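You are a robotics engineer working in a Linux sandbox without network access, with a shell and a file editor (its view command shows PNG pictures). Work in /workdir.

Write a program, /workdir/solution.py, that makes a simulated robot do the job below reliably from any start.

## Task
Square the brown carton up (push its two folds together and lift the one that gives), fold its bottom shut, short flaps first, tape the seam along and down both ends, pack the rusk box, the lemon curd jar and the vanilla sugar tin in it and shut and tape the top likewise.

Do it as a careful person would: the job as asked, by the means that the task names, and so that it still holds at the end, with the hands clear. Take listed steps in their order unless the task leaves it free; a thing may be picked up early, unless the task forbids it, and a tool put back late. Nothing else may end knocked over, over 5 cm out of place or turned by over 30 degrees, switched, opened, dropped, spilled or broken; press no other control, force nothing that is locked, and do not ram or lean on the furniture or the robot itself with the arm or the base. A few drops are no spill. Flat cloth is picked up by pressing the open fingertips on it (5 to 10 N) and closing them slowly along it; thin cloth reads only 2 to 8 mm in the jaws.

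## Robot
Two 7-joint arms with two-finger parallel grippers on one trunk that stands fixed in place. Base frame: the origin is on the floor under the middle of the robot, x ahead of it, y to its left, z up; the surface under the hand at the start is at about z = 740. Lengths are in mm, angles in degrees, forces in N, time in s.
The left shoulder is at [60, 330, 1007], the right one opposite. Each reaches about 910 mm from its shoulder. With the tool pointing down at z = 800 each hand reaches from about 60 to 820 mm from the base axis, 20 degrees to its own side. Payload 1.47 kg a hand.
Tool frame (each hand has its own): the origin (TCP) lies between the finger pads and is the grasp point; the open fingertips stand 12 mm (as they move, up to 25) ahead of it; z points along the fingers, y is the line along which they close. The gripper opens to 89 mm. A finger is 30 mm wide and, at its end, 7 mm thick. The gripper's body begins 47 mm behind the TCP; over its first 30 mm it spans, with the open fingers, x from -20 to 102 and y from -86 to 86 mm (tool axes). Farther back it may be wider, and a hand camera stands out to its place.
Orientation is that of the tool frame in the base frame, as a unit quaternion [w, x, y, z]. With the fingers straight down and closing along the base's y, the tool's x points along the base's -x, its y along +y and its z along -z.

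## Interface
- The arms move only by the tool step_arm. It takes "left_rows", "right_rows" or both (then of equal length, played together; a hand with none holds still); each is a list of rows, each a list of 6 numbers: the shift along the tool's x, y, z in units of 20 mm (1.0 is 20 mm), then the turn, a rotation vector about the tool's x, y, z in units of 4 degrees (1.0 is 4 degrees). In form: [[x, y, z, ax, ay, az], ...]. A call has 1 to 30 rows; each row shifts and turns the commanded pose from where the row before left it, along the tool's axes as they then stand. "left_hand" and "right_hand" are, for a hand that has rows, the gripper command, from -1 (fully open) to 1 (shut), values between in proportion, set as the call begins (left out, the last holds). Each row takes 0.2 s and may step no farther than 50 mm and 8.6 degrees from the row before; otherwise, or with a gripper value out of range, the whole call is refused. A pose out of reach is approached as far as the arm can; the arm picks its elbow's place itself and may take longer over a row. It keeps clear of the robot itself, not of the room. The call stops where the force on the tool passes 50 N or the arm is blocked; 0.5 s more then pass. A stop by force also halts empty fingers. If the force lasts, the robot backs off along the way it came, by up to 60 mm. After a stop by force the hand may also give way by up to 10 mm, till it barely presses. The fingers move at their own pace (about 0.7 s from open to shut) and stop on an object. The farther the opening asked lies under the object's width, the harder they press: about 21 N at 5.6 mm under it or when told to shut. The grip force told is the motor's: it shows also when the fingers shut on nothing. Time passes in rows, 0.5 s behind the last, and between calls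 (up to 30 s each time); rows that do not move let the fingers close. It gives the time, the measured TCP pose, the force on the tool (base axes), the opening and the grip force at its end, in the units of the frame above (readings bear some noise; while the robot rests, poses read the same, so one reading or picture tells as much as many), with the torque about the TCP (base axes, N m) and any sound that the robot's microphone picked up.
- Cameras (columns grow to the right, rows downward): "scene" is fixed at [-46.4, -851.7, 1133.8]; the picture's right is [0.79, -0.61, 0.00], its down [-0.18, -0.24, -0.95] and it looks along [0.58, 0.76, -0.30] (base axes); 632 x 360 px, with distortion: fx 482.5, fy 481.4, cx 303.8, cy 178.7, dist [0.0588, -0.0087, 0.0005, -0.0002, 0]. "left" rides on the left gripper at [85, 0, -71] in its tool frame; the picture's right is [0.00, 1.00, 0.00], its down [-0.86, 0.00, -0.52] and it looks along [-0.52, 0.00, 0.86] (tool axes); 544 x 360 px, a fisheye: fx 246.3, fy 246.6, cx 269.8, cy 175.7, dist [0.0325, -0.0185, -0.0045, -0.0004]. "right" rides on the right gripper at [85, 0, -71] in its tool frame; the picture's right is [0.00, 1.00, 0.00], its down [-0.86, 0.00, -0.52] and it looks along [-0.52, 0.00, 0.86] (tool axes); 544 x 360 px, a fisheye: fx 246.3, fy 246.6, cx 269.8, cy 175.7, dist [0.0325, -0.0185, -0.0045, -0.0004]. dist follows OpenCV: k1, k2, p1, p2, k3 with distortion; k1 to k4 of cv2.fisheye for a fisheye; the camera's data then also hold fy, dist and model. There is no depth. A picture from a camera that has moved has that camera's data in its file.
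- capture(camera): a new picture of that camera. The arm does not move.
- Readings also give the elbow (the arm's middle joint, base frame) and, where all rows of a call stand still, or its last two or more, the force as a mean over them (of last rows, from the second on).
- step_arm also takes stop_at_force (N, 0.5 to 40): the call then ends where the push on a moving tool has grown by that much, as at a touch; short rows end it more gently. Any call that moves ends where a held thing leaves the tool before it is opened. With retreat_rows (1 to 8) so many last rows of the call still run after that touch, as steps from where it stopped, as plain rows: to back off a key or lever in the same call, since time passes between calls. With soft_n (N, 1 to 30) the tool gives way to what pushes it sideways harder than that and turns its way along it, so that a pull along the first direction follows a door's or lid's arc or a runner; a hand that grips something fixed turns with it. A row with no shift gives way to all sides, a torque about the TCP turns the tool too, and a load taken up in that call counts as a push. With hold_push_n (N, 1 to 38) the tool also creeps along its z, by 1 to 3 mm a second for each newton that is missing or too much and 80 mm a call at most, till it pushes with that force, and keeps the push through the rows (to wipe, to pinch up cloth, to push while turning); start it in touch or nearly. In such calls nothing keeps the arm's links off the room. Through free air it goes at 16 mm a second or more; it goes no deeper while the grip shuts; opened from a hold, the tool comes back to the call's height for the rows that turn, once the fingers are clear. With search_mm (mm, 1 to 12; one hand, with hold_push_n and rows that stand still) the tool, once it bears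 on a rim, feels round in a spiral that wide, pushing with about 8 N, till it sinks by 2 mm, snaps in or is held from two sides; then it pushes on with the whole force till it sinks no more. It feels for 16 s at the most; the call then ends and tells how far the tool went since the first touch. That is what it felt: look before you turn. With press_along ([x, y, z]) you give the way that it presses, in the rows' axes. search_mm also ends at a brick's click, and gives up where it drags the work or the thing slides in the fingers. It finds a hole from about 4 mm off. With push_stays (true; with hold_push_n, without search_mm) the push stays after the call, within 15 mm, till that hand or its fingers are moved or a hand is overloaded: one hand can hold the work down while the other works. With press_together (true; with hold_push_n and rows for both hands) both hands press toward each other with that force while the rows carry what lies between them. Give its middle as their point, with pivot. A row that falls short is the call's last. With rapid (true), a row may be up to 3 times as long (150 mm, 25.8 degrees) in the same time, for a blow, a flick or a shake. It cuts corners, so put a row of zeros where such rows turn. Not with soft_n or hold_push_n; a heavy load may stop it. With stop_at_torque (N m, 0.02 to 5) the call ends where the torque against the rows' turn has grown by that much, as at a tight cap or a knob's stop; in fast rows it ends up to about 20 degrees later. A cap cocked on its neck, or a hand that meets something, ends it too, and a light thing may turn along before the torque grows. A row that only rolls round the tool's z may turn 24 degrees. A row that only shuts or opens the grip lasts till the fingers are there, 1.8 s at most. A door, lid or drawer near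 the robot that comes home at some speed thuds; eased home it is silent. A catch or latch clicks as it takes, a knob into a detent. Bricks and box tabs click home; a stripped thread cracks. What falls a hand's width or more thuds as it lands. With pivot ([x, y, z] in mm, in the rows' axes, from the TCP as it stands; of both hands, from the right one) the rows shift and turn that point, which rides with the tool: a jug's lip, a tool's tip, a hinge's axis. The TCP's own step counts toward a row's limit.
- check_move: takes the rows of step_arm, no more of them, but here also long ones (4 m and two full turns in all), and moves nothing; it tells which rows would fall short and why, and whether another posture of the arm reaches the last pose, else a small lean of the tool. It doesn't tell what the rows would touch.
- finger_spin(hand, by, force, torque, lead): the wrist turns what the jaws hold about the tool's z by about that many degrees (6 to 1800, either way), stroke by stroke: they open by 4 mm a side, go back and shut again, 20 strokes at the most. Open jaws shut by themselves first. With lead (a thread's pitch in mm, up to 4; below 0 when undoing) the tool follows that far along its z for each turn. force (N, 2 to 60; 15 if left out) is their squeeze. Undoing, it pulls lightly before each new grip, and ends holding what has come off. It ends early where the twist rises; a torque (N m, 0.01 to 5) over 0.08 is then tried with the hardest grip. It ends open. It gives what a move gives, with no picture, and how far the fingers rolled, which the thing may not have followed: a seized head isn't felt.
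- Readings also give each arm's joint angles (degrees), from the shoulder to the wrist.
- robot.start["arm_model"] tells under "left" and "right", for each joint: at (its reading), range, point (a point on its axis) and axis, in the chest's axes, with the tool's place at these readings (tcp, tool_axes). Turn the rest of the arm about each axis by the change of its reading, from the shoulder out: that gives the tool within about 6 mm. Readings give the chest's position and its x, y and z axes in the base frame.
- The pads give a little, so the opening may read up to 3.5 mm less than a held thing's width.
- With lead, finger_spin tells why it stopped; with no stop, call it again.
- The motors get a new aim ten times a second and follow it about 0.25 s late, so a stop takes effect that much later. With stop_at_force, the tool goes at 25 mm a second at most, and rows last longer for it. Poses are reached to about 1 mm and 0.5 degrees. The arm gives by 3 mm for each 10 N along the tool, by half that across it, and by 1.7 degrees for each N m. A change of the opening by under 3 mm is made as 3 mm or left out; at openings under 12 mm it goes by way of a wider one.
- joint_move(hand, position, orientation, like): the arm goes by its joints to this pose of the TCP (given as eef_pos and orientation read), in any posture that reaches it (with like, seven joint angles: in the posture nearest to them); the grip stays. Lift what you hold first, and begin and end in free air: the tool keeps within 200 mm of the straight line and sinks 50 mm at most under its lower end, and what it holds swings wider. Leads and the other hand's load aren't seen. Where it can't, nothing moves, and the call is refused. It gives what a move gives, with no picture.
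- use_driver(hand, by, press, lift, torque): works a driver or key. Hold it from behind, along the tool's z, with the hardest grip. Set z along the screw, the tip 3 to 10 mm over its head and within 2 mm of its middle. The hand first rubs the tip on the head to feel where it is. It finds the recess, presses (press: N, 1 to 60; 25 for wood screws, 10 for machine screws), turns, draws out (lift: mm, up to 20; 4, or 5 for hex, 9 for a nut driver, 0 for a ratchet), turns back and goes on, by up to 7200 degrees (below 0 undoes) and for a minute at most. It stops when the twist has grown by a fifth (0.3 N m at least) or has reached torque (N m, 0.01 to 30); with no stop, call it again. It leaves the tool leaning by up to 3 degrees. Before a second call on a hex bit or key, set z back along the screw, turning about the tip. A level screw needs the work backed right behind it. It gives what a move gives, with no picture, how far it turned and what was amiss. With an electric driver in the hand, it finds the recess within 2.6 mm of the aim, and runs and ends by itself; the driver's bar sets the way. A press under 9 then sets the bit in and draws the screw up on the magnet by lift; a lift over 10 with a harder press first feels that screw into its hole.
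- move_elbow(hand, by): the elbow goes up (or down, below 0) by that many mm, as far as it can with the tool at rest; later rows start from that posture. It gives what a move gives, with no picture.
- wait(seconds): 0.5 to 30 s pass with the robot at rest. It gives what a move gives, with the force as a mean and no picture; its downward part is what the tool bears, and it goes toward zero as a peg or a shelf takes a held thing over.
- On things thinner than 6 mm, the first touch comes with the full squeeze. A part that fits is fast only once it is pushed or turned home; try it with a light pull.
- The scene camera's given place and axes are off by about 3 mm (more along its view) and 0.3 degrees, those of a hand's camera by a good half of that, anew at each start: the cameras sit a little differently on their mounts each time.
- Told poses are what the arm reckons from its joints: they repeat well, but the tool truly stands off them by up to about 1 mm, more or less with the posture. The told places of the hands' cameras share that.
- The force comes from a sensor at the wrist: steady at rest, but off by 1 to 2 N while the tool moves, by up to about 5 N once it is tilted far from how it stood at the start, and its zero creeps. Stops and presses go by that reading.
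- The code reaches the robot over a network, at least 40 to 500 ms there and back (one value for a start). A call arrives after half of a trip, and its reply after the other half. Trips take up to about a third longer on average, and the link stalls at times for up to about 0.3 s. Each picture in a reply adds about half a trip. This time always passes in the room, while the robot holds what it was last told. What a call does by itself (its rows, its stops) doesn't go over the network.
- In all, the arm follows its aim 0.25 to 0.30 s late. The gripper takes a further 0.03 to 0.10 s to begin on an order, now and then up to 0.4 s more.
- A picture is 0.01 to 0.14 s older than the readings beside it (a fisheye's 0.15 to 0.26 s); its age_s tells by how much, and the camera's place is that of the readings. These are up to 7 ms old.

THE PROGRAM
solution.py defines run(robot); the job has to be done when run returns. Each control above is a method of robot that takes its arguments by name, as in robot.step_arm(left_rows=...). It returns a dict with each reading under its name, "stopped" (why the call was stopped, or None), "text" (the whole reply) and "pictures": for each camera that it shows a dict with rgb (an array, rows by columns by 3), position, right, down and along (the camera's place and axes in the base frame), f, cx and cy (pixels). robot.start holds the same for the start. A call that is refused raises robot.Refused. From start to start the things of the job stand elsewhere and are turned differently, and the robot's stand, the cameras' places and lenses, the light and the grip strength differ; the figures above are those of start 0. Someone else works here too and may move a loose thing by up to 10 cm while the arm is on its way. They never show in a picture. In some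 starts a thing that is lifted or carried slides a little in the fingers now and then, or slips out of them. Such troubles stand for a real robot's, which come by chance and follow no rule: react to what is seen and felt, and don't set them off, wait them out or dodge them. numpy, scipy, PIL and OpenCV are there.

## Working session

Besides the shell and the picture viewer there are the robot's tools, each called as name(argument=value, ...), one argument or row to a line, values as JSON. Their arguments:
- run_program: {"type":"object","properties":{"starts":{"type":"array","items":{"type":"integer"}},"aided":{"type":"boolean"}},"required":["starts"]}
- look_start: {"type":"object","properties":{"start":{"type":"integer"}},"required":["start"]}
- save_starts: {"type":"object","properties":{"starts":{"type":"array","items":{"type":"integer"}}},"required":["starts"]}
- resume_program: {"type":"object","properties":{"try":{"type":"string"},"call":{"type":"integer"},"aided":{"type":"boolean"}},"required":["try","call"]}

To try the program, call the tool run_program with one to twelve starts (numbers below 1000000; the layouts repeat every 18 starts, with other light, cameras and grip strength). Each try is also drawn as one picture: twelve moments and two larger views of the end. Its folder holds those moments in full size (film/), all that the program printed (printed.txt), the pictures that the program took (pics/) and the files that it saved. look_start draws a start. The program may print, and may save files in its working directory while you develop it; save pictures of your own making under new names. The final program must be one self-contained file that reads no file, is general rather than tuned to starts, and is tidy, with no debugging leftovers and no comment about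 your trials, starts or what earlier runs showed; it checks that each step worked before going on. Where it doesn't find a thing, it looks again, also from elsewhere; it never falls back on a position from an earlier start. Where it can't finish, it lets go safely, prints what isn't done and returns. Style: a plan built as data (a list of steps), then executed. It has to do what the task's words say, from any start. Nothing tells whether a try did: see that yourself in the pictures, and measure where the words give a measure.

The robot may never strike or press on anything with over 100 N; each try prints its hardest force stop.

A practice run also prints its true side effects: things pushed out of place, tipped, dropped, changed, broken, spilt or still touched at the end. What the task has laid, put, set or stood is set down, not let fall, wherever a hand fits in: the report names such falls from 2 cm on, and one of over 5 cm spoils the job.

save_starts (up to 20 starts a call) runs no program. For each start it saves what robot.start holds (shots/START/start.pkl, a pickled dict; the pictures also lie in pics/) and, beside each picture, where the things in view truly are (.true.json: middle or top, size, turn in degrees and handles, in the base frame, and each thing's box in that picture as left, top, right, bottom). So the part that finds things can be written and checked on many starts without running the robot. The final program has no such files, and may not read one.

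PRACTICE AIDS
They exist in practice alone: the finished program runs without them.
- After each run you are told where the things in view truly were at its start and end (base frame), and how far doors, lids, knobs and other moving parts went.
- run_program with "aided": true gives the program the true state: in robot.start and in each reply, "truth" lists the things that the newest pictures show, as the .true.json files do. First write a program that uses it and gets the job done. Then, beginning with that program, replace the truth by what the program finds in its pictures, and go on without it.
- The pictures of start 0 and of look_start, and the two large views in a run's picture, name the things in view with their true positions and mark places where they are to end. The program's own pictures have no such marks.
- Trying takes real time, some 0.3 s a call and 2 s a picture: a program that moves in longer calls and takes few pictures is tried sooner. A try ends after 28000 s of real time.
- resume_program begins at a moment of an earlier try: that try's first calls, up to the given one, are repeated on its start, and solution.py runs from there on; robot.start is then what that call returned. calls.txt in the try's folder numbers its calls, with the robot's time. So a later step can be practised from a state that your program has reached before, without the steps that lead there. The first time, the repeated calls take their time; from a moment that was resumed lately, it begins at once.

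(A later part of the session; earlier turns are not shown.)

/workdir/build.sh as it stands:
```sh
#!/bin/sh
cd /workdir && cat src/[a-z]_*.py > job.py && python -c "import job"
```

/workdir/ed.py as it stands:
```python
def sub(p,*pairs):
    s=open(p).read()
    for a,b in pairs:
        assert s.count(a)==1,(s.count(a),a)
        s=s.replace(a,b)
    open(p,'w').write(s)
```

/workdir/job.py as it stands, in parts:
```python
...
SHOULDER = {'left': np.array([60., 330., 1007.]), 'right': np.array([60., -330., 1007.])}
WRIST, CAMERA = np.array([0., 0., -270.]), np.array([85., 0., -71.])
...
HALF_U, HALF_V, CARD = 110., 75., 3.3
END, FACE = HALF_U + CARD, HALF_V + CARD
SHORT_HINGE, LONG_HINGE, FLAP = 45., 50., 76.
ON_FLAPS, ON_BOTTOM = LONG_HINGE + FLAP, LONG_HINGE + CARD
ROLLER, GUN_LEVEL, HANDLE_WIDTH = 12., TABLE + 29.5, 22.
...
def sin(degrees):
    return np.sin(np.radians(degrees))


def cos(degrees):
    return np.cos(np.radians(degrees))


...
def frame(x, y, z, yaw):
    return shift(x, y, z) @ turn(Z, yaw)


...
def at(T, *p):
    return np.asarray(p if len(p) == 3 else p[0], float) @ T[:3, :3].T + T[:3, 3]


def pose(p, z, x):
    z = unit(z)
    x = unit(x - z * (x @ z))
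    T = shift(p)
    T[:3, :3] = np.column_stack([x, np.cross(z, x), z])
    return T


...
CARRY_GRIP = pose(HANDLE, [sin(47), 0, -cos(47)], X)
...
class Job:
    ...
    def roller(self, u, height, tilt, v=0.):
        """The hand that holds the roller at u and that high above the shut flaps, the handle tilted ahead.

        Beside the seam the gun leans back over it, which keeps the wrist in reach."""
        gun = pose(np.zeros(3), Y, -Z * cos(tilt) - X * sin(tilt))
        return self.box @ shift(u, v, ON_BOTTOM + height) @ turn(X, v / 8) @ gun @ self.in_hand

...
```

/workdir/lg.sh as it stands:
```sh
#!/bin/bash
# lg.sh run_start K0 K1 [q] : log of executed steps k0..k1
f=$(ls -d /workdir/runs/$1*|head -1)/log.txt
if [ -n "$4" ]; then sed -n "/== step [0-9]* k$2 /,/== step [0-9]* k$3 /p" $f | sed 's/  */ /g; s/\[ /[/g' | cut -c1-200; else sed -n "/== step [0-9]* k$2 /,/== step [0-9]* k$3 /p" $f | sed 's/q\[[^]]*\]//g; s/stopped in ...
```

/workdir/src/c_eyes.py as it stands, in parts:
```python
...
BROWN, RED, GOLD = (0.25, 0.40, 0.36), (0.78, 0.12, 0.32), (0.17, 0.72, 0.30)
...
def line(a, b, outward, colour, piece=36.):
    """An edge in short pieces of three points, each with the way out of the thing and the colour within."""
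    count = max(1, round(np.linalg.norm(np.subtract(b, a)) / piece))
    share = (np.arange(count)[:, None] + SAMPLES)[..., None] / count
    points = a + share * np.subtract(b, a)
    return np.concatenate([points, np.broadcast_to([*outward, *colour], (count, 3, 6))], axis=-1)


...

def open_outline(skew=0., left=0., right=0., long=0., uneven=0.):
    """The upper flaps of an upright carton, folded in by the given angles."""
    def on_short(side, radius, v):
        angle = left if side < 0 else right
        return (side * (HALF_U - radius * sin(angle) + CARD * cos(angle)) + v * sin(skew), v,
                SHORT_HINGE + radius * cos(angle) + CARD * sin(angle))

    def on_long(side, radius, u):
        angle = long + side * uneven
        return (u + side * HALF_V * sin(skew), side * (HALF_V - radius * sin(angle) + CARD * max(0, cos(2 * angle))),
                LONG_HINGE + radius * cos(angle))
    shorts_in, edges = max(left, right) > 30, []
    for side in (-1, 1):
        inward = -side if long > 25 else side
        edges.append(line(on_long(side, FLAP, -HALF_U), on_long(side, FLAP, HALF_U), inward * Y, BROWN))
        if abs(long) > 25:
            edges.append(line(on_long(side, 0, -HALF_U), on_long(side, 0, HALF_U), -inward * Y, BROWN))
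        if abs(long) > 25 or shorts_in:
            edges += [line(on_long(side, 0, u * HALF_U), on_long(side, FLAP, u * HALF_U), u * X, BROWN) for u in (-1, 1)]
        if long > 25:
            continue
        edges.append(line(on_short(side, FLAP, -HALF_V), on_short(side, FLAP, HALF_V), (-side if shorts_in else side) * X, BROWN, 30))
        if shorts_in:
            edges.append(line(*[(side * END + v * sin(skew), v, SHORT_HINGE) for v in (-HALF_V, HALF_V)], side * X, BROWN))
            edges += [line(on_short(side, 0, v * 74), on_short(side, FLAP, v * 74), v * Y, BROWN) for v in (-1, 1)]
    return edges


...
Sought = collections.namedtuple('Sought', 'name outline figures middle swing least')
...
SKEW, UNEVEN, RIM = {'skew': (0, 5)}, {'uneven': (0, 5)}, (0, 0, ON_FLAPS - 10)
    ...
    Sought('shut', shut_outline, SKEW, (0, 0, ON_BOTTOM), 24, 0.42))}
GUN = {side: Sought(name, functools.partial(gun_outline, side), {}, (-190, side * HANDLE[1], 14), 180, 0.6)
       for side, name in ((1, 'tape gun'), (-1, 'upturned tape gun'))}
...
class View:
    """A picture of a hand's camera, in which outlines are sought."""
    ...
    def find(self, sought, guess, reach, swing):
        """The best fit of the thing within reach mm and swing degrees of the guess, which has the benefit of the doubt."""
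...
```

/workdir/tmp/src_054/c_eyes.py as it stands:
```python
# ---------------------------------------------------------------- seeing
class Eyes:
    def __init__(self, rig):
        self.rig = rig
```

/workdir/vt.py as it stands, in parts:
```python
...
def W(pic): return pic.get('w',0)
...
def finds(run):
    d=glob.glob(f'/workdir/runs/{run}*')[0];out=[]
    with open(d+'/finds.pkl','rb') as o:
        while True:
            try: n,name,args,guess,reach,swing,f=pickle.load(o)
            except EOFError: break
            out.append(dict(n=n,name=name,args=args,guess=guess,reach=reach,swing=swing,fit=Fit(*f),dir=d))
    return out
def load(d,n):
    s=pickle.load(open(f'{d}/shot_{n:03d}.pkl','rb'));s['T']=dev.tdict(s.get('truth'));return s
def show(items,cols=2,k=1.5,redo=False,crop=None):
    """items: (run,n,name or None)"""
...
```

```bash
cd /workdir && for s in 4 9 0; do echo "--- $s"; ./lg.sh 058_start$s 8 9 q | tail -22 | cut -c1-130; done
```

```text
--- 4
 #149 t377 step3 r:[385 -449 1050] F[-0.4 -8.1 11.6] w22 q[-9 26 -32 84 25 137 -50] 
TROUBLE the right hand does not find the carton | [1067, 709] out the tool's z of: [260.0, -130.0] chest position: [-0.3, 0.1, 100
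 TRUE [361.0, -180.0, 866.0] -101.0 90 bBf=90 btf=3 bw=88 fBf=90 ftf=-1 lBf=90 ltf=-0 lw=92 rusk box:[490.0, 55.0, 770.0]127.0,0 l
 TRUE [361.0, -180.0, 866.0] -101.0 90 bBf=90 btf=3 bw=88 fBf=90 ftf=-1 lBf=90 ltf=-0 lw=92 rBf=90 rw=92 rusk box:[490.0, 55.0, 77
Could not tape the bottom seam and both ends: the right hand does not find the carton.
 #152 t380 step4 l:[371 -137 990] F[-0.5 0.1 -0.4] w0 q[44 -3 11 134 -31 9 -98] 
While letting go: the left hand fell short by 10 mm and 1 degrees.
 #153 t382 step2 l:[364 -130 1001] F[-0.9 -0.4 -0.5] w0 q[45 -6 11 135 -27 11 -101] 
 #154 t384 step8 r:[387 -440 1155] F[0.8 0.4 -4.1] w22 q[-10 26 -34 67 31 152 -42] 
 #155 t392 step30 r:[617 -610 905] F[0.3 0.8 -3.6] w22 q[-5 22 -27 110 54 34 -73] 
 #156 t394 step8 r:[647 -654 808] F[0.1 0.9 -3.8] w22 q[-20 38 -14 102 96 30 -118] 
While letting go: the right hand fell short by 11 mm and 2 degrees.
 #157 t395 step2 l:[358 -123 1012] F[-0.5 0.1 -0.4] w0 q[46 -8 10 136 -24 12 -104] 
 #158 t401 step24 r:[648 -655 1157] F[0. 0.9 -3.7] w22 q[-14 14 -26 87 46 50 -63] 
 #159 t408 step30 r:[509 -499 979] F[0.3 0.7 -3.9] w22 q[3 8 -28 106 10 75 -27] 
 #160 t412 step17 r:[648 -646 801] F[0.2 0.6 -3.5] w22 q[-26 38 -7 102 92 28 -116] 
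 #163 t417 step12 r:[647 -646 767] F[0.2 0.4 -1.9] w22 q[-27 42 -6 100 98 28 -122] stopped in row 12 (right hand): the force on th
 #164 t419 step1 r:[648 -645 768] F[1.4 1.3 2.4] w44 q[-27 42 -6 100 97 28 -122] 
 #165 t421 step2 r:[648 -646 836] F[0.3 1. 0.4] w44 q[-26 34 -8 104 88 29 -112] 
 #166 t427 step26 l:[400 501 1030] F[-0.3 0.5 -0.2] w0 q[-7 -20 -17 126 -6 74 -21] 
 #167 t431 step18 r:[399 -501 1028] F[0.2 0.7 0.1] w44 q[-15 -20 -10 126 -4 73 -23] 
== step 6 k9 (resume call 167) have the tape gun at hand
--- 9
 #146 t336 step4 r:[365 -486 1049] F[-2.5 -11.5 18.5] w22 q[-23 26 -21 84 21 137 -51] 
 #147 t338 step4 r:[364 -488 1048] F[-0.6 -3.2 13. ] w22 q[-24 26 -20 84 21 137 -52] 
 #148 t339 step4 r:[365 -486 1049] F[-2.2 -10.3 17.5] w22 q[-23 26 -20 84 21 137 -52] 
TROUBLE the right hand does not find the carton | [1067, 709] out the tool's z of: [260.0, -130.0] chest position: [-0.4, 0.0, 100
 TRUE [354.0, -208.0, 866.0] -103.0 90 bBf=90 btf=2 bw=88 fBf=90 ftf=-0 lBf=90 ltf=0 lw=92 rBf=90 rw=92 rusk box:[475.0, 64.0, 770
 TRUE [354.0, -208.0, 866.0] -103.0 90 bBf=90 btf=2 bw=88 fBf=90 ftf=-0 lBf=90 ltf=0 lw=92 rBf=90 rw=92 rusk box:[475.0, 64.0, 770
Could not tape the bottom seam and both ends: the right hand does not find the carton.
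 #151 t341 step4 l:[360 -176 991] F[-0.6 0.7 -1. ] w0 q[58 2 -1 128 -31 10 -98] 
While letting go: the left hand fell short by 9 mm and 1 degrees.
 #152 t342 step2 l:[354 -168 1002] F[-0.7 0.7 -1.2] w0 q[58 -1 0 129 -29 12 -100] 
 #153 t344 step8 r:[366 -475 1153] F[-0.3 0.6 -1.4] w22 q[-22 25 -24 68 26 152 -43] 
While letting go: the right hand fell short by 8 mm and 3 degrees.
 #154 t345 step2 l:[348 -161 1013] F[-0.6 0.7 -1.2] w0 q[59 -3 0 131 -27 13 -101] 
 #155 t346 step1 r:[366 -475 1158] F[-0.6 0.9 -1.7] w22 q[-22 25 -24 67 27 153 -43] 
 #156 t354 step30 r:[613 -590 902] F[0.6 0.4 -5. ] w22 q[-15 18 -14 114 50 31 -70] 
 #157 t356 step8 r:[648 -617 804] F[0.8 1.1 -5.5] w22 q[-27 35 -2 106 96 24 -120] 
 #160 t360 step12 r:[648 -618 768] F[0.7 0.8 -3.7] w22 q[-28 40 -2 103 101 25 -126] stopped in row 12 (right hand): the force on t
 #161 t362 step1 r:[648 -618 767] F[0.2 1.2 -0.1] w44 q[-27 40 -2 103 101 25 -126] 
 #162 t363 step2 r:[647 -618 838] F[0.9 1.1 -1.5] w44 q[-26 31 -3 107 90 25 -113] 
 #163 t369 step26 l:[400 500 1029] F[-0.8 -0.4 -0.4] w0 q[0 -21 -23 126 -8 74 -19] 
 #164 t373 step18 r:[399 -501 1029] F[0.1 -0.1 -0.1] w44 q[-19 -20 -7 126 -2 73 -25] 
== step 6 k9 (resume call 164) have the tape gun at hand
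--- 0
 #124 t296 step7 r:[458 -71 1058] F[0.6 3.8 -4.7] w22 q[34 28 -24 71 37 120 25] 
 #125 t297 step4 r:[457 -76 1058] F[1. 5.3 -4.6] w22 q[34 28 -24 72 36 119 24] 
 #126 t299 step4 r:[456 -79 1058] F[1.1 6.2 -5.1] w22 q[34 27 -24 73 36 119 24] 
 #127 t300 step3 r:[456 -81 1058] F[0.8 7.1 -5.1] w22 q[34 27 -24 73 36 119 23] 
 ! hands 41 at row 0/27 gun-left 24 at 26
 #128 t306 step27 r:[451 -99 1128] F[-0.5 1.9 2.1] w22 q[29 27 -23 62 38 130 28] 
 ! hands 49 at row 0/3 gun-left 22 at 0
 #129 t307 step3 r:[451 -101 1128] F[0.1 2.6 2.9] w22 q[29 26 -23 62 38 130 28] 
 ! hands 48 at row 0/3 gun-left 22 at 0
 #130 t309 step3 r:[451 -101 1128] F[0. 2.1 6.9] w22 q[29 26 -23 62 38 129 28] 
 ! hands 45 at row 2/12 gun-left 19 at 4
 #131 t312 step12 l:[373 -157 945] F[-2.2 5.2 15.1] w0 q[32 7 20 129 -60 4 -73] 
 ! hands 74 at row 0/50 gun-left 14 at 12
 #132 t318 step30 r:[408 -301 1111] F[-0.3 3.1 8.1] w22 q[12 11 -30 89 30 129 -12] 
 #133 t323 step20 r:[380 -430 1071] F[-0.4 2.9 1.6] w22 q[-4 23 -37 87 28 138 -48] 
 #134 t328 step19 r:[376 -456 1042] F[-0.8 1.9 -4.7] w22 q[-6 26 -36 87 24 135 -52] 
 #135 t329 step4 r:[377 -452 1043] F[-1.4 -1.4 -4.3] w22 q[-6 25 -36 88 24 135 -51] 
 #136 t330 step4 r:[378 -449 1044] F[-2.2 -6.2 -2.6] w22 q[-5 24 -37 88 24 134 -50] 
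 #137 t334 step14 r:[379 -449 995] F[-1.7 -4.7 -3.5] w22 q[-3 27 -38 93 25 128 -53] 
 #138 t336 step9 r:[386 -415 1025] F[-3. -14.8 2.2] w23 q[7 18 -39 95 21 124 -36] 
 #139 t338 step5 r:[389 -402 1036] F[-2.9 -18.8 10.9] w24 q[10 16 -38 95 20 123 -30] 
== step 9 k9 (resume call 139) put the tape gun down
```

```bash
cd /workdir && cat dry.py | head -120; cat lay.py | head -60
```

```text
"""kinematic dry run of the plan on the 18 layouts: clearances and reach (dev only)"""
import sys,pickle,traceback
sys.path.insert(0,'/workdir')
import numpy as np,job as J,clear,lay,kin,dev
from job import *
def boxdist(P,T,half):
    Q=abs(at(inv(T),P))-half
    return (np.linalg.norm(np.maximum(Q,0),axis=1)+np.minimum(Q.max(1),0)).min()
class Fake:
    class Refused(Exception): pass
    def __init__(s,n):
        s.start=pickle.load(open(f'/workdir/shots/{n}/start.pkl','rb'));s.T=lay.things(n);s.tag=''
        c=s.T['brown carton']['centre']
        s.T.setdefault('red tape gun',dict(centre=[460,c[1]-380,770],yaw=5))
        s.T.setdefault('carton leaflet',dict(centre=[c[0]+300,c[1]+200,873],yaw=-90))
class DryView:
    def __init__(s,job,w=0): s.job=job
    def find(s,sought,guess,reach,swing):
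        job=s.job;T=job.rig.robot.T;n=sought.name;pose=guess;score=1;fig={k:v[0] for k,v in sought.figures.items()}
        if n in GOODS:
            c=T[n];pose=frame(*c['centre'][:2],BOARD,c['yaw'])
            if reach==170 and job.last_packed==n: pose=guess
        elif n=='flat' and job.flat is None: c=T['brown carton'];pose=frame(*c['centre'][:2],TABLE,c['yaw'])
        elif n=='tape gun' and job.gun is None: c=T['red tape gun'];pose=frame(*c['centre'][:2],GUN_LEVEL,c['yaw'])@shift(141.5,-50.5,0)
        elif n in('upturned tape gun','half open','ajar') or n=='shut' and 'long' in job.now: score=0
        elif n=='spread': score=1 if job.spread else 0
        elif n=="open": score=0 if job.spread or "short" in job.now and job.rig.aim["left"][2,3]<1100 and job.rig.width("left")<5 else 1.2
        return Fit(n,pose,fig,score)
def twist(h,T,q):
    axis=np.cross(-Z,T[:3,2]);tilt=axis/(np.linalg.norm(axis)+1e-9)*np.arccos(np.clip(-T[2,2],-1,1))
    t=-SIDE[h]*(bearing(Rotation.from_rotvec(-tilt).apply(T[:3,0]))-bearing(at(T,0,0,-200)-SHOULDER[h]))
    q=q.copy();q[6]+=wrap(t-q[6]);return q
def links(h,T,swivel):
    S=SHOULDER[h];W=at(T,0,0,-270);d=np.linalg.norm(W-S);a=(W-S)/d;l1,l2=298,min(425,max(400,d-290));p=(d*d+l1*l1-l2*l2)/2/d
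    up=unit(Z-a*a[2]);E=S+p*a+np.sqrt(max(l1*l1-p*p,0))*(cos(swivel)*up+sin(swivel)*np.cross(a,up))
    pts=[S,E,W,at(T,0,0,-100)];return np.vstack([np.linspace(a,b,12) for a,b in zip(pts,pts[1:])])
def armgap(T):
    return min(np.linalg.norm(links('left',T['left'],-s)[:,None]-links('right',T['right'],s)[None],axis=-1).min() for s in (-15,0))
def dry(n,plan,only=None):
    R=Fake(n);job=J.Job(R);rig=job.rig;rig.picture=lambda h:job;J.View=DryView;job.spread=False;job.last_packed=None;bend=job.bend_long_flaps
    def bent(a,b,c): bend(a,b,c);job.spread=b<-50
    job.bend_long_flaps=bent;rig.reading=dict(R.start)
    arms={h:kin.Arm(R.start,h) for h in HANDS};q={h:arms[h].q0.copy() for h in HANDS};W={h:89 for h in HANDS}
    rig.tool=lambda h:rig.aim[h];rig.joints=lambda h:q[h];rig.width=lambda h:W[h];rig.force=lambda h:np.zeros(3);rig.torque=lambda h:np.zeros(3)
    J.require=lambda c,m:None
    job.feel=lambda hand,place,d,o,w,f,g=0:(rig.move(**{hand:shift(o*(job.box[:3,:3]@d))@place}),o)[1]
    worst={};st=dict(step='',rows=0,travel=False);tr=rig.travel
    def travel(*a,**k):
        st['travel']=True
        try: return tr(*a,**k)
        finally: st['travel']=False
    rig.travel=travel
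    def note(kind,val,limit):
        if val<limit:
            f=[x for x in traceback.extract_stack() if x.filename.endswith('job.py') and x.name not in('move','travel','play','grip')]
            key=(st['step'],kind,f[-1].name+':'+str(f[-1].lineno) if f else '');worst[key]=min(worst.get(key,1e9),val)
    L=R.T['carton leaflet'];LT=frame(*L['centre'][:2],740,L['yaw'])@shift(0,-96,0)@turn(X,-27)@shift(0,0,148)
    def play(paths,grips,**o):
        cnt=len(next(iter(paths.values())));st['rows']+=cnt+3*(1+cnt//30);W.update(grips)
        for k in [*range(1,cnt,2),cnt-1]:
            T={h:paths[h][k] if h in paths else rig.aim[h] for h in HANDS}
            note('hands',clear.hands(T['left'],W['left'],T['right'],W['right']),12)
            note('arms',armgap(T),150)
            for h in paths:
                P=at(T[h],clear.outline(int(W[h]/5)*5))
                if h=='right' and job.in_hand is not None:
                    G=at(T['right']@inv(job.in_hand),clear.GUN);P=np.vstack([P,G])
                    note('gun-left',clear.tree(int(W['left']/5)*5).query(at(inv(T['left']),G))[0].min(),12)
                q[h]=twist(h,T[h],q[h]);R_=np.linalg.norm(at(T[h],0,0,-270)-SHOULDER[h])
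                note(h+' reach',700-R_,0);note(h+' near',R_-275,0)
                note(h+' j7',158-abs(q[h][6]),0)
                note(h+' table',P[:,2].min()-740,-9 if 'tape' in st['step'] or 'gun' in st['step'] else -.5);note(h+' leaflet',boxdist(P,LT,[210,3,150]),20)
                for name,G in job.goods.items():
                    if name not in st['step'] and name not in job.packed: note(h+' '+name,boxdist(P,G@shift(0,0,21),np.array(GOODS[name])/2*[.9,.9,1]),6)
                if job.gun is not None and job.in_hand is None and 'gun' not in st['step'] and 'tape' not in st['step']:
                    note(h+' gun',clear.tree(int(W[h]/5)*5).query(at(inv(T[h])@job.gun,clear.GUN))[0].min(),15)
                if (st['travel'] or job.in_hand is not None and h=='right' and cnt>55) and job.box is not None and k<cnt-4 and k>3:
                    z=job.box[2,3]-740;half=[END,ON_FLAPS,FACE] if abs(z-FACE)<1 else [END,FACE,ON_BOTTOM if st.get('shut') else ON_FLAPS]
                    note(h+' box',boxdist(P,job.box,half),8)
        for h in paths: rig.aim[h]=paths[h][-1]
        return False
    rig.play=play;rig.tuck_elbow=lambda h:None;rig.release=lambda h,w:W.update({h:w});rig.take=lambda h,w,o,n:(W.update({h:w}),setattr(job,'last_packed',n))
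    for i,s in enumerate(plan):
        nm=s.action.__name__;job.now=nm;st['step']=f'{i} {nm} '+' '.join(a for a in s.arguments if isinstance(a,str));st['shut']=nm in('lay_tape','leave_tape','check_tape','return_gun','withdraw') or s.arguments[:1]==('shut',)
        try: s.action(job,*s.arguments)
        except Trouble as e: print(n,st['step'],'TROUBLE',e,[x.lineno for x in traceback.extract_tb(e.__traceback__)],[rig.aim[h][:3,3].round() for h in HANDS],[q[h].round() for h in HANDS]);break
    return worst,st['rows']*.2,job
if __name__=='__main__':
    allw={}
    for n in [int(a) for a in sys.argv[1:]] or range(18):
        w,t,job=dry(n,J.PLAN);print(n,job.spot.round(),f'{t:.0f}s',end=' | ',flush=True)
        for k,v in w.items(): allw.setdefault(k,[]).append((round(v),n))
    print()
    for k,v in sorted(allw.items(),key=lambda x:int(x[0][0].split()[0]))[:70]: print(*k,sep=' | ',end=' ');print(len(v),sorted(v)[:4])
import json,pickle,numpy as np
from core import *
def things(s):
    T={}
    for c in ['scene','left','right']:
        for t in json.load(open(f'/workdir/shots/{s}/pics/000_{c}.true.json'))['things']: T[t['name']]=t
    return T
def fr(t,z=740): return shift(*t['centre'][:2],z)@turn(Z,t['yaw'])
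_FOOT={1:(655,190,727,-219),9:(597,167,704,-212),4:(859,206,790,-199),6:(800,389,677,-2),8:(863,295,695,-73),10:(726,254,705,-182),14:(701,394,713,-15),16:(707,166,773,-264)}
_things=things
def things(s):
    T=_things(s)
    if 'carton leaflet' not in T and s in _FOOT:
        a,b=np.array(_FOOT[s][:2],float),np.array(_FOOT[s][2:],float);u=(b-a)/np.linalg.norm(b-a);c=(a+b)/2+90*np.array([-u[1],u[0]])
        T['carton leaflet']=dict(centre=[*c,873],yaw=np.degrees(np.arctan2(u[1],u[0])))
    return T
```

```bash
cd /workdir && for s in 4 9 2 5; do echo "--- $s"; ./lg.sh 058_start$s 8 9 q | grep -v '!' | grep -B0 -A16 'step20' | head -14 | cut -c1-110;  ./lg.sh 058_start$s 8 9 q | grep 'held shut' | cut -c1-110; done; grep -h "shorts in 0" runs/058*/log.txt | cut -c1-100 | head -30
```

```text
--- 4
 #136 t354 step20 r:[391 -418 1071] F[0.4 1.2 2.7] w22 q[-6 23 -32 86 28 138 -46] 
 #137 t358 step18 r:[386 -449 1051] F[-0.5 -9. 11.9] w22 q[-9 26 -32 84 25 137 -51] 
 #138 t360 step4 r:[386 -446 1053] F[-1.8 -16.5 17.8] w22 q[-9 26 -32 84 25 137 -50] 
 #139 t362 step4 r:[386 -448 1050] F[-0.7 -8.6 12.6] w22 q[-9 26 -32 84 25 137 -50] 
 #140 t363 step4 r:[386 -450 1050] F[0. -4.5 9.1] w22 q[-10 27 -32 84 25 137 -51] 
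 #141 t365 step4 r:[386 -449 1051] F[-0.4 -8.4 11.4] w22 q[-9 26 -32 84 25 137 -51] 
 #142 t366 step3 r:[385 -450 1050] F[-0.1 -4.5 9.2] w22 q[-10 27 -32 84 25 137 -51] 
 #143 t368 step4 r:[386 -448 1051] F[-0.4 -8.5 11.4] w22 q[-9 26 -32 84 25 137 -50] 
 #144 t369 step3 r:[386 -449 1050] F[0. -4.7 8.8] w22 q[-10 26 -32 84 25 137 -51] 
 #145 t371 step3 r:[386 -448 1051] F[-0.8 -8.3 11.4] w22 q[-9 26 -32 84 25 137 -50] 
 #146 t372 step3 r:[386 -449 1050] F[0.2 -4.6 9.2] w22 q[-10 26 -32 84 25 137 -51] 
 #147 t374 step4 r:[386 -448 1051] F[-0.6 -9. 12.2] w22 q[-9 26 -32 84 25 137 -50] 
 #148 t375 step4 r:[386 -449 1050] F[0. -4.7 8.9] w22 q[-10 26 -31 84 25 137 -51] 
 #149 t377 step3 r:[385 -449 1050] F[-0.4 -8.1 11.6] w22 q[-9 26 -32 84 25 137 -50] 
 SEE#110 held shut 0.43 [438 -184 866] -100 skew=-2 | bBf=86 fBf=90 lBf=90 lw=92 rBf=90 0.3s
--- 9
 #135 t318 step20 r:[372 -455 1074] F[-0.5 1.6 3.7] w22 q[-20 22 -21 85 24 138 -46] 
 #136 t322 step20 r:[364 -489 1052] F[-4.1 -18.2 24. ] w22 q[-23 26 -21 83 21 137 -51] 
 #137 t324 step4 r:[366 -483 1052] F[-3.5 -19.5 24.9] w22 q[-22 25 -21 84 21 137 -50] 
 #138 t325 step4 r:[366 -485 1050] F[-2. -12.2 19.7] w22 q[-23 26 -21 84 21 137 -51] 
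 #139 t326 step4 r:[364 -487 1048] F[-0.4 -4.1 14.1] w22 q[-23 26 -21 84 21 137 -52] 
 #140 t328 step4 r:[365 -486 1050] F[-1.5 -10. 17.7] w22 q[-23 26 -21 84 21 137 -52] 
 #141 t329 step4 r:[364 -488 1048] F[-0.1 -2.9 12.5] w22 q[-24 26 -21 84 21 137 -52] 
 #142 t331 step4 r:[365 -486 1050] F[-2.1 -11. 18.4] w22 q[-23 26 -21 84 21 137 -52] 
 #143 t332 step4 r:[364 -488 1048] F[-0.5 -3. 12.9] w22 q[-24 26 -21 84 21 137 -52] 
 #144 t334 step4 r:[365 -486 1050] F[-2.6 -11.2 18.2] w22 q[-23 26 -21 84 21 137 -51] 
 #145 t335 step4 r:[364 -488 1048] F[-0.4 -3. 13.3] w22 q[-24 26 -21 84 21 137 -52] 
 #146 t336 step4 r:[365 -486 1049] F[-2.5 -11.5 18.5] w22 q[-23 26 -21 84 21 137 -51] 
 #147 t338 step4 r:[364 -488 1048] F[-0.6 -3.2 13. ] w22 q[-24 26 -20 84 21 137 -52] 
 #148 t339 step4 r:[365 -486 1049] F[-2.2 -10.3 17.5] w22 q[-23 26 -20 84 21 137 -52] 
 SEE#108 held shut 0.46 [427 -225 866] -103 err [-0.9 -2.3 0.4] skew=-3 | bBf=87 fBf=90 lBf=90 lw=92 rBf=90 0.
--- 2
 #127 t319 step20 r:[373 -499 1071] F[-0.1 0.7 2.3] w22 q[-18 30 -30 75 23 143 -54] 
 #128 t323 step19 r:[368 -525 1045] F[-0.2 -0.3 -4.1] w22 q[-21 32 -29 75 20 140 -57] 
 #129 t325 step4 r:[369 -520 1045] F[-0.7 -1.6 -3.6] w22 q[-20 32 -29 76 20 139 -56] 
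 #130 t326 step4 r:[370 -517 1045] F[-1.7 -7. -1.7] w22 q[-19 31 -29 77 20 139 -55] 
 #131 t330 step14 r:[369 -516 998] F[-1.4 -6.3 -1.6] w22 q[-19 32 -29 83 19 132 -57] 
 #132 t332 step9 r:[379 -481 1028] F[-2.6 -12.6 1.4] w22 q[-7 23 -32 87 17 128 -42] 
 #133 t334 step5 r:[382 -466 1037] F[-2.6 -14.2 5.9] w22 q[-4 20 -32 88 15 126 -36] 
== step 9 k9 (resume call 133) put the tape gun down
 SEE#103 held shut 0.42 [430 -268 866] -104 err [-2.3 2.1 0.4] skew=-3 | bBf=89 fBf=90 lBf=90 lw=92 rBf=90 0.3
--- 5
 #139 t369 step20 r:[386 -407 1071] F[-0.1 0.6 3.1] w22 q[-6 19 -31 91 30 135 -42] 
 #140 t373 step19 r:[379 -439 1050] F[-2.8 -12.5 15.3] w22 q[-10 23 -31 89 26 135 -48] 
 #141 t375 step4 r:[379 -436 1052] F[-3.9 -17.6 19. ] w22 q[-9 22 -31 90 27 134 -47] 
 #142 t377 step4 r:[378 -438 1050] F[-2.2 -9.6 13.5] w22 q[-8 23 -33 90 27 135 -49] 
 #143 t378 step4 r:[378 -440 1048] F[-1.3 -5.9 11.1] w22 q[-8 23 -33 90 27 135 -49] 
 #144 t380 step3 r:[378 -439 1049] F[-1.7 -7.6 12. ] w22 q[-8 23 -33 90 27 135 -49] 
 #145 t384 step14 r:[377 -444 1004] F[-6.2 -19.2 20.9] w35 q[-9 27 -32 93 26 130 -54] 
 #146 t386 step9 r:[387 -406 1033] F[-5.4 -15.9 19.1] w39 q[0 17 -32 96 24 125 -36] 
 #147 t388 step5 r:[391 -390 1040] F[-5.8 -13.9 18.2] w40 q[3 14 -32 96 23 123 -29] 
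== step 9 k9 (resume call 147) put the tape gun down
 SEE#114 held shut 0.40 [443 -176 866] -103 err [-4.1 1.5 -0.2] skew=-3 | bBf=88 fBf=90 lBf=90 lw=92 rBf=90 0.
   SEE#82 shorts in 0.48 [ 427 -180  866] -96 err [ 0.8  1.9 -0.3] left=40 right=40 skew=1 long=0 un
   SEE#91 shorts in 0.66 [ 426 -190  866] -97 err [1.9 1.6 0. ] left=85 right=78 skew=1 long=1 uneve
   SEE#94 shorts in 0.65 [ 427 -191  866] -97 err [ 2.1  1.9 -0.1] left=85 right=76 skew=2 long=0 un
   SEE#85 shorts in 0.43 [ 431 -292  866] -96 err [-1.4  5.1  0.7] left=40 right=79 skew=1 long=-1 u
   SEE#93 shorts in 0.56 [ 430 -293  866] -97 err [0.6 3.3 0.1] left=84 right=89 skew=-0 long=-1 une
   SEE#95 shorts in 0.58 [ 430 -294  866] -97 err [1.2 3.3 0.4] left=81 right=83 skew=0 long=-1 unev
   SEE#112 shorts in 0.60 [ 433 -293  866] -84 err [3.8 4.5 0.2] left=76 right=86 skew=3 long=-4 une
   SEE#77 shorts in 0.40 [ 427 -260  866] -98 err [-1.2  2.3 -0. ] left=104 right=43 skew=-2 long=0 
   SEE#85 shorts in 0.62 [ 427 -261  866] -98 err [1.1 2.2 0.1] left=81 right=83 skew=1 long=0 uneve
   SEE#87 shorts in 0.64 [ 427 -261  866] -98 err [ 0.8  2.5 -0. ] left=80 right=82 skew=1 long=0 un
   SEE#85 shorts in 0.37 [ 432 -173  866] -98 err [-8.4  3.2 -0.6] left=42 right=65 skew=-0 long=2 u
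   SEE#93 shorts in 0.56 [ 432 -176  866] -98 err [-4.7  2.4  0.4] left=81 right=78 skew=2 long=1 un
   SEE#95 shorts in 0.57 [ 432 -176  866] -98 err [-4.7  2.4  0.4] left=83 right=78 skew=2 long=1 un
   SEE#171 shorts in 0.28 [ 436 -180  866] -100 err [-8.7  2.4 -0.1] left=67 right=76 skew=-4 long=9
   SEE#87 shorts in 0.42 [ 439 -169  866] -98 err [-4.2  1.6 -0. ] left=77 right=40 skew=-2 long=-0 
   SEE#95 shorts in 0.59 [ 439 -169  866] -98 err [ 0.3 -0.1 -0. ] left=78 right=94 skew=0 long=-0 u
   SEE#98 shorts in 0.58 [ 439 -169  866] -98 err [ 0.3 -0.1 -0. ] left=79 right=96 skew=1 long=-0 u
   SEE#83 shorts in 0.42 [ 424 -211  866] -98 err [-1.6 -3.  -0. ] left=55 right=72 skew=-1 long=1 u
   SEE#91 shorts in 0.60 [ 425 -217  866] -99 err [ 2.5 -1.9 -0.6] left=76 right=108 skew=1 long=2 u
   SEE#93 shorts in 0.62 [ 425 -216  866] -99 err [ 1.8 -1.3 -0.6] left=78 right=84 skew=-1 long=1 u
   SEE#168 shorts in 0.36 [ 424 -215  866] -102 err [-3.8 -2.2 -0.2] left=63 right=71 skew=-2 long=1
```

```bash
cd /workdir && cat > tmp/reach.py <<'E'
import sys;sys.path.insert(0,'/workdir')
from job import *
class R: start=None
j=Job.__new__(Job);j.in_hand=CARRY_GRIP
for z in (866,793):
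  print('z',z)
  for x,y in ((425,-170),(440,-170),(425,-230),(425,-300),(440,-300),(410,-300)):
    row=[]
    for yaw in (-90,-97,-104,-111):
        j.box=frame(x,y,z,yaw);w=END+ROLLER
        far=max(np.linalg.norm(at(j.roller(w+11,h,52),WRIST)-SHOULDER['right']) for h in (10,-22))
        near=max(np.linalg.norm(at(T,WRIST)-SHOULDER['right']) for T in (j.roller(-w-30,20,12,20),j.roller(-w,19,8),j.roller(-50,30,10,72)))
        row.append(f'{yaw}: far {far:.0f} near {near:.0f}')
    print(x,y,*row,sep=' | ')
E
python tmp/reach.py; python dry.py 2>&1 | cut -c1-600 | head -40
```

```text
z 866
425 | -170 | -90: far 639 near 697 | -97: far 603 near 697 | -104: far 565 near 696 | -111: far 526 near 693
440 | -170 | -90: far 652 near 709 | -97: far 615 near 709 | -104: far 577 near 708 | -111: far 537 near 705
425 | -230 | -90: far 666 near 676 | -97: far 634 near 679 | -104: far 599 near 680 | -111: far 562 near 679
425 | -300 | -90: far 703 near 665 | -97: far 674 near 664 | -104: far 643 near 667 | -111: far 610 near 669
440 | -300 | -90: far 715 near 677 | -97: far 685 near 676 | -104: far 653 near 680 | -111: far 620 near 682
410 | -300 | -90: far 692 near 652 | -97: far 663 near 651 | -104: far 633 near 654 | -111: far 601 near 656
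z 793
425 | -170 | -90: far 621 near 665 | -97: far 584 near 666 | -104: far 545 near 664 | -111: far 504 near 661
440 | -170 | -90: far 635 near 677 | -97: far 597 near 678 | -104: far 557 near 677 | -111: far 515 near 674
425 | -230 | -90: far 649 near 643 | -97: far 616 near 646 | -104: far 580 near 647 | -111: far 542 near 646
425 | -300 | -90: far 687 near 628 | -97: far 657 near 630 | -104: far 625 near 634 | -111: far 591 near 636
440 | -300 | -90: far 699 near 642 | -97: far 669 near 643 | -104: far 636 near 647 | -111: far 601 near 649
410 | -300 | -90: far 675 near 615 | -97: far 646 near 617 | -104: far 615 near 620 | -111: far 582 near 622
0 [ 425. -185.] 684s | 1 [ 425. -170.] 681s | 2 [ 425. -262.] 676s | 3 [ 425. -170.] 683s | 4 [ 428. -177.] 679s | 5 [ 436. -170.] 673s | 6 [ 425. -170.] 674s | 7 [ 425. -170.] 677s | 8 [ 425. -170.] 677s | 9 [ 425. -211.] 678s | 10 [ 425. -171.] 666s | 11 [ 425. -177.] 682s | 12 [ 425. -170.] 679s | 13 [ 425. -170.] 680s | 14 [ 425. -170.] 673s | 15 [ 425. -211.] 681s | 16 [ 425. -292.] 671s | 17 [ 425. -170.] 680s | 
0 survey  | right j7 | survey:664 8 [(-25, 1), (-16, 15), (-13, 11), (-11, 0)]
0 survey  | left j7 | survey:664 5 [(-14, 12), (-13, 6), (-12, 7), (-8, 3)]
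3 square_up  | left table | push_open:846 18 [(-1, 0), (-1, 1), (-1, 2), (-1, 3)]
3 square_up  | left table | both:842 18 [(-1, 0), (-1, 1), (-1, 2), (-1, 3)]
3 square_up  | left lemon curd jar | both:842 1 [(4, 10)]
8 lay_tape  | arms | lay_tape:1056 18 [(116, 16), (121, 2), (131, 15), (132, 9)]
8 lay_tape  | arms | lay_tape:1060 18 [(122, 16), (127, 2), (139, 9), (139, 15)]
8 lay_tape  | arms | lay_tape:1061 8 [(123, 16), (129, 2), (141, 9), (141, 15)]
8 lay_tape  | arms | lay_tape:1054 5 [(130, 16), (135, 2), (145, 9), (145, 15)]
8 lay_tape  | arms | lay_tape:1063 2 [(130, 16), (139, 2)]
8 lay_tape  | arms | lay_tape:1062 1 [(145, 16)]
9 leave_tape  | right table | put_gun_down:771 18 [(-18, 0), (-18, 1), (-18, 2), (-18, 3)]
13 roll on its side open | right near | carry:908 11 [(-7, 1), (-7, 3), (-7, 6), (-7, 7)]
15 pack rusk box | arms | reach_for:1130 1 [(134, 13)]
15 pack rusk box | arms | pack:1168 1 [(117, 13)]
23 leave_tape  | right table | put_gun_down:771 18 [(-18, 0), (-18, 1), (-18, 2), (-18, 3)]
```

```bash
cd /workdir && cat vt.py shots.py; grep -h -A3 "raise the long" runs/058_start{0,5}/log.txt | grep SEE | cut -c1-120 | head; grep -h -A4 "spread the long" runs/058_start{0,5}/log.txt | grep SEE | cut -c1-120
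```

```text
"""vision tests on saved shots"""
import sys,glob,pickle,time,functools
import numpy as np,cv2,cam,dev,lay
from PIL import Image,ImageDraw
from job import *
def W(pic): return pic.get('w',0)
def shots(runs,f):
    for run in runs:
        for p in sorted(glob.glob(f'/workdir/runs/{run}*/shot_*.pkl')):
            s=pickle.load(open(p,'rb'))
            if s['cam']!='scene' and f(s): s['run']=p.split('/')[-2];s['T']=dev.tdict(s.get('truth'));yield s
def draw(pic,outline,fit,text='',k=2):
    im=Image.fromarray(pic['rgb']).resize((544*k,360*k),Image.BICUBIC);d=ImageDraw.Draw(im)
    P=np.concatenate(outline(**fit.figures));uv=cam.project(pic,at(fit.pose,P[...,:3]))
    s=View(pic,W(pic)).support(P,fit.pose,np.zeros((1,3)),3,1.5)[0]
    for q,w in zip(uv,s):
        for u,v in q: d.ellipse([(u+.5)*k-1.2,(v+.5)*k-1.2,(u+.5)*k+1.2,(v+.5)*k+1.2],fill=(0,255,0) if w>.5 else (255,255,0) if w>.3 else (255,0,255))
    d.text((3,3),text,fill='yellow');return im
def sheet(ims,cols,crop=None):
    if crop: ims=[i.crop(crop) for i in ims]
    w,h=ims[0].size;o=Image.new('RGB',(w*cols,h*((len(ims)+cols-1)//cols)))
    for k,i in enumerate(ims): o.paste(i,(k%cols*w,k//cols*h))
    o.save('/workdir/tmp/v.png')
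def err(true,fit,period=360): return np.r_[at(inv(true),fit.pose[:3,3])[:2],wrap(yaw_of(fit.pose)-yaw_of(true),period)]
K={"taped on side":"on side","bottom up":"open","bottom short":"shorts in","top short":"shorts in","shut":"held","taped bottom up":"shut"}
def box_true(s):
    c=s["T"]["brown carton"];up=45<c["tilt"]<135;z=c["centre"][2] if up else TABLE+FACE
    F=frame(*c["centre"][:2],z+(1.3 if z<800 else 0),-97+wrap(c["yaw"]+97,180))
    if up: return F@shift(0,76.6*(1 if z>830 else -1),0)
    return F
def gun_true(c): return frame(*c['centre'][:2],GUN_LEVEL,c['yaw'])@shift(141.5,-50.5,0)
def sought_of(name,args):
    if name=='tape': return TAPE[args[0]]
    if name in CARTON: return CARTON[name]
    if name in WARES: return WARES[name]
    return [g for g in GUN.values() if g.name==name][0]
def finds(run):
    d=glob.glob(f'/workdir/runs/{run}*')[0];out=[]
    with open(d+'/finds.pkl','rb') as o:
        while True:
            try: n,name,args,guess,reach,swing,f=pickle.load(o)
            except EOFError: break
            out.append(dict(n=n,name=name,args=args,guess=guess,reach=reach,swing=swing,fit=Fit(*f),dir=d))
    return out
def load(d,n):
    s=pickle.load(open(f'{d}/shot_{n:03d}.pkl','rb'));s['T']=dev.tdict(s.get('truth'));return s
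def show(items,cols=2,k=1.5,redo=False,crop=None):
    """items: (run,n,name or None)"""
    ims=[]
    for run,n,name in items:
        d=glob.glob(f'/workdir/runs/{run}*')[0];s=load(d,n)
        F=[f for f in finds(run) if f['n']==n and f['name']==name]
        if not F:
            im=Image.fromarray(s['pic']['rgb']).resize((1088,720),Image.BICUBIC);ImageDraw.Draw(im).text((3,3),f'{run} {n}',fill='yellow')
        else:
            f=F[-1];so=sought_of(f['name'],f['args']);fit=View(s['pic'],W(s['pic'])).find(so,f['guess'],f['reach'],f['swing']) if redo else f['fit']
            im=draw(s['pic'],so.outline,fit,f'{run} {n} {name} {fit.score:.2f}')
        if crop: im=im.crop(crop)
        ims.append(im.resize((int(im.width*k/2),int(im.height*k/2)),Image.LANCZOS))
    sheet(ims,cols)
"""shots.py run [indices] [crop l t r b] : montage of the pickled shots of a run -> tmp/v.png"""
import sys,glob,pickle
from PIL import Image,ImageDraw
def sheet(run,pick=None,crop=None,scale=1.,cols=3,out='/workdir/tmp/v.png'):
    fs=sorted(glob.glob(f'/workdir/runs/{run}*/shot_*.pkl'))
    S=[pickle.load(open(f,'rb')) for f in fs]
    S=[s for s in S if pick is None or (pick(s) if callable(pick) else s['n'] in pick)]
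    ims=[]
    for s in S:
        im=Image.fromarray(s['pic']['rgb'])
        if crop: im=im.crop(crop)
        im=im.resize((int(im.width*scale),int(im.height*scale)),Image.LANCZOS);ImageDraw.Draw(im).text((3,3),f"{s['n']} {s['cam']} {s['tag']}",fill='yellow');ims.append(im)
    w,h=max(i.width for i in ims),max(i.height for i in ims)
    o=Image.new('RGB',(w*min(cols,len(ims)),h*((len(ims)+cols-1)//cols)))
    for k,i in enumerate(ims): o.paste(i,(k%cols*w,k//cols*h))
    o.save(out);print([s['n'] for s in S])
   SEE#271 spread 0.53 [ 431 -179  793] -97 err [-4.4  1.  -0.6] skew=2 long=-58 uneven=-0 | btf=-52 ftf=-52 ltf=0 lw=92
   SEE#271 open 0.61 [ 432 -179  793] -97 err [-4.2  1.3 -0.9] skew=2 long=14 | btf=-52 ftf=-52 ltf=0 lw=92 rtf=0 0.5s
   SEE#309 spread 0.51 [ 431 -179  793] -97 err [-4.2  1.  -0.7] skew=2 long=-60 uneven=-1 | btf=-52 ftf=-52 ltf=0 lw=92
   SEE#309 open 0.63 [ 431 -179  793] -96 err [-4.4  1.1 -0.5] skew=2 long=13 | btf=-52 ftf=-52 ltf=0 lw=92 rtf=0 0.5s
   SEE#349 spread 0.50 [ 431 -178  793] -96 err [-4.9  0.3 -0.1] skew=3 long=-54 uneven=-1 | btf=-52 ftf=-52 ltf=0 lw=92
   SEE#389 spread 0.51 [ 431 -179  793] -96 err [-4.5  0.5 -0.5] skew=3 long=-59 uneven=1 | btf=-52 ftf=-52 ltf=0 lw=92 
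   SEE#429 spread 0.52 [ 432 -179  793] -96 err [-4.3  1.3 -0.1] skew=3 long=-57 uneven=0 | btf=-52 ftf=-52 ltf=0 lw=92 
   SEE#282 spread 0.52 [ 433 -166  793] -96 err [-5.2 -0.7 -0.4] skew=3 long=-61 uneven=0 | btf=-53 ftf=-52 ltf=0 lw=92 
   SEE#282 open 0.67 [ 434 -166  793] -97 err [-5.   0.3 -0.9] skew=2 long=14 | btf=-53 ftf=-52 ltf=0 lw=92 rtf=-0 0.5s
   SEE#320 spread 0.44 [ 433 -166  793] -97 err [-5.2 -0.3 -0.5] skew=3 long=-60 uneven=0 | btf=-53 ftf=-52 ltf=0 lw=92 
   SEE#193 open 0.64 [ 428 -180  793] -97 err [-2.9  2.5  0.5] skew=3 long=1 | btf=1 ftf=-0 ltf=0 lw=92 rtf=0 0.5s
   SEE#193 spread 0.29 [ 427 -180  793] -97 err [-2.9  1.9  0.4] skew=2 long=-40 uneven=-4 | btf=1 ftf=-0 ltf=0 lw=92 rt
   SEE#203 open 0.66 [ 445 -169  793] -97 err [-4.3  5.5  0.1] skew=2 long=-3 | btf=0 ftf=-8 ltf=0 lw=92 rtf=-0 0.5s
   SEE#203 spread 0.30 [ 439 -168  793] -96 err [-4.7 -0.4  0.6] skew=2 long=-35 uneven=6 | btf=0 ftf=-8 ltf=0 lw=92 rtf
```

```bash
cd /workdir && python -c "
from vt import *
show([('058_start0',271,'spread'),('058_start0',271,'open'),('058_start5',320,'spread'),('058_start0',193,'spread')],2,1.2)"
```

```text
(no output)
```

View /workdir/tmp/v.png

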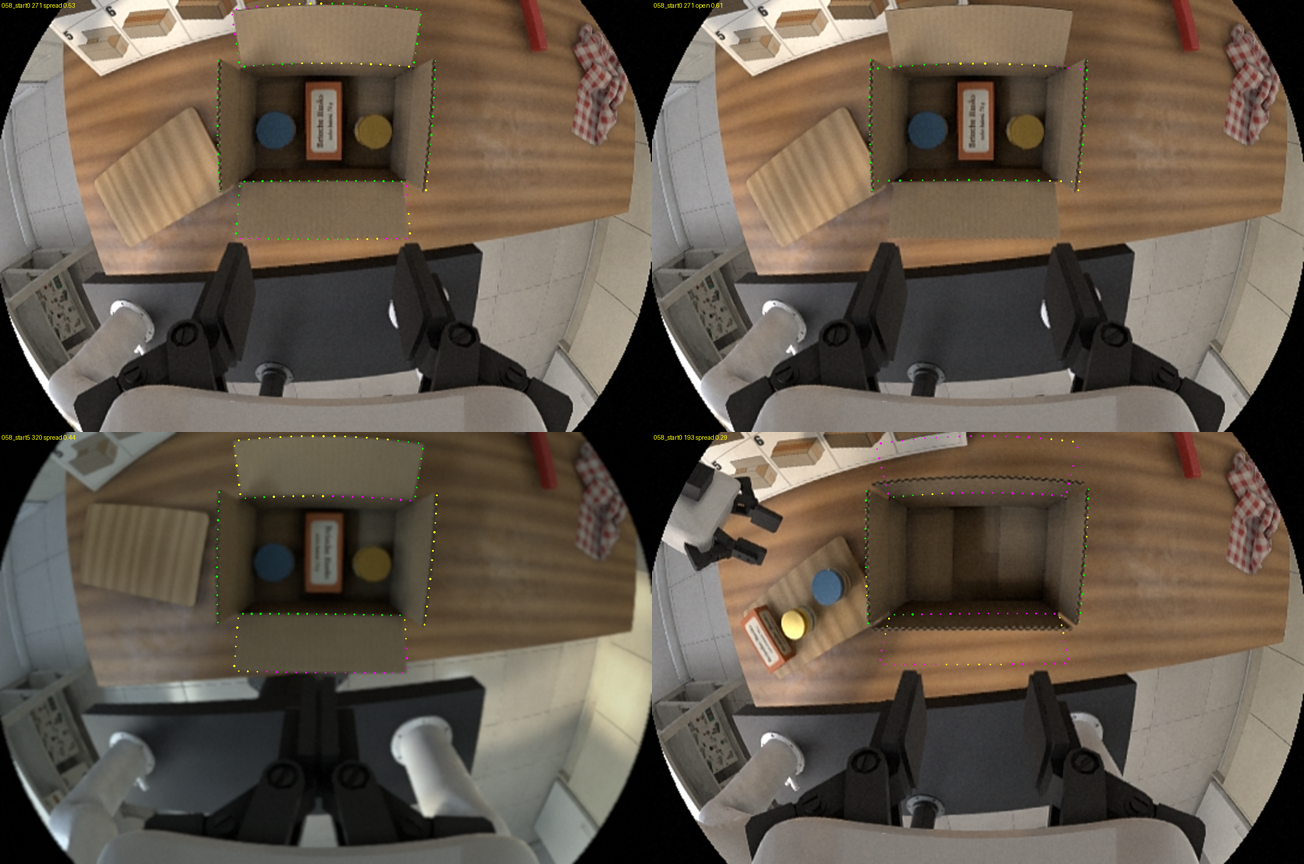

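```bash
cd /workdir && cat ed.py && python - <<'E'
from ed import sub
sub('src/c_eyes.py',
("""def open_outline(skew=0., left=0., right=0., long=0., uneven=0.):
""","""def on_long_flap(side, angle, radius, u, skew):
    return (u + side * HALF_V * sin(skew), side * (HALF_V - radius * sin(angle) + CARD * max(0, cos(2 * angle))),
            LONG_HINGE + radius * cos(angle))


def long_flap_outline(side, angle, skew=0.):
    \"\"\"The tip and the two ends of an upper long flap.\"\"\"
    def edge(first, last, outward):
        return line(on_long_flap(side, angle, *first, skew), on_long_flap(side, angle, *last, skew), outward, BROWN)
    return [edge((FLAP, -HALF_U), (FLAP, HALF_U), (-side if angle > 25 else side) * Y)] + [
        edge((0, end * HALF_U), (FLAP, end * HALF_U), end * X) for end in (-1, 1)]


def wings_outline(long=0., uneven=0.):
    return long_flap_outline(-1, long - uneven) + long_flap_outline(1, long + uneven)


def open_outline(skew=0., left=0., right=0., long=0., uneven=0.):
"""),
("""
    def on_long(side, radius, u):
        angle = long + side * uneven
        return (u + side * HALF_V * sin(skew), side * (HALF_V - radius * sin(angle) + CARD * max(0, cos(2 * angle))),
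                LONG_HINGE + radius * cos(angle))
    shorts_in, edges = max(left, right) > 30, []
    for side in (-1, 1):
        inward = -side if long > 25 else side
        edges.append(line(on_long(side, FLAP, -HALF_U), on_long(side, FLAP, HALF_U), inward * Y, BROWN))
        if abs(long) > 25:
            edges.append(line(on_long(side, 0, -HALF_U), on_long(side, 0, HALF_U), -inward * Y, BROWN))
        if abs(long) > 25 or shorts_in:
            edges += [line(on_long(side, 0, u * HALF_U), on_long(side, FLAP, u * HALF_U), u * X, BROWN) for u in (-1, 1)]
        if long > 25:
""","""    shorts_in, edges = max(left, right) > 30, []
    for side in (-1, 1):
        angle = long + side * uneven
        edges += long_flap_outline(side, angle, skew)[:3 if abs(long) > 25 or shorts_in else 1]
        if abs(long) > 25:
            hinge = [on_long_flap(side, angle, 0, u, skew) for u in (-HALF_U, HALF_U)]
            edges.append(line(*hinge, np.sign(long) * side * Y, BROWN))
        if long > 25:
"""),
("""GUN = {side""","""WINGS = Sought('spread flaps', wings_outline, {'long': (-50, 14), **UNEVEN}, (0, 0, ON_FLAPS), 0, 0.27)
GUN = {side"""))
E
./build.sh; cat > tmp/t2.py <<'E'
import sys;sys.path.insert(0,'/workdir')
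from vt import *
for run in ('058_start0','058_start2','058_start4','058_start5','058_start9'):
    F=finds(run);done=set();o=[]
    for f in F:
        if f['name'] in('open','spread') and f['n'] not in done and f['fit'].pose[2,3]<830 and f['fit'].score>.38:
            done.add(f['n']);s=load(f['dir'],f['n']);T=s['T']
            a=[T[k]['now'] for k in T if 'top' in k and ('front' in k or 'back' in k)]
            w=View(s['pic'],W(s['pic'])).find(WINGS,f['fit'].pose,6,0)
            o.append(f"{np.mean(a):.0f}:{w.score:.2f}/{w.figures['long']:.0f}")
    print(run,*o[:9])
E
python tmp/t2.py
```

```text
def sub(p,*pairs):
    s=open(p).read()
    for a,b in pairs:
        assert s.count(a)==1,(s.count(a),a)
        s=s.replace(a,b)
    open(p,'w').write(s)
058_start0 0:0.16/-36 0:0.20/-41 -52:0.32/-55 -52:0.33/-54 -52:0.43/-57 -52:0.41/-54 -52:0.41/-54 -52:0.41/-56 -52:0.41/-55
058_start2 1:0.15/-36 1:0.18/-33 -52:0.39/-56 -52:0.42/-55 -52:0.37/-57 -52:0.38/-56 -52:0.45/-57 -52:0.44/-56 -52:0.43/-56
058_start4 1:0.08/-29 1:0.09/-30 -52:0.36/-57 -52:0.38/-54 -52:0.41/-53 -52:0.42/-53 -52:0.42/-55 -52:0.42/-54 -52:0.41/-52
058_start5 -4:0.09/-42 -4:0.13/-44 -53:0.34/-58 -53:0.31/-58 -53:0.35/-57 -53:0.37/-56 -53:0.38/-59 -53:0.39/-59 -53:0.41/-59
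058_start9 1:0.16/-38 1:0.21/-34 -52:0.40/-52 -52:0.43/-54 -52:0.46/-51 -52:0.45/-53 -52:0.42/-53 -52:0.44/-52 -52:0.42/-51
```

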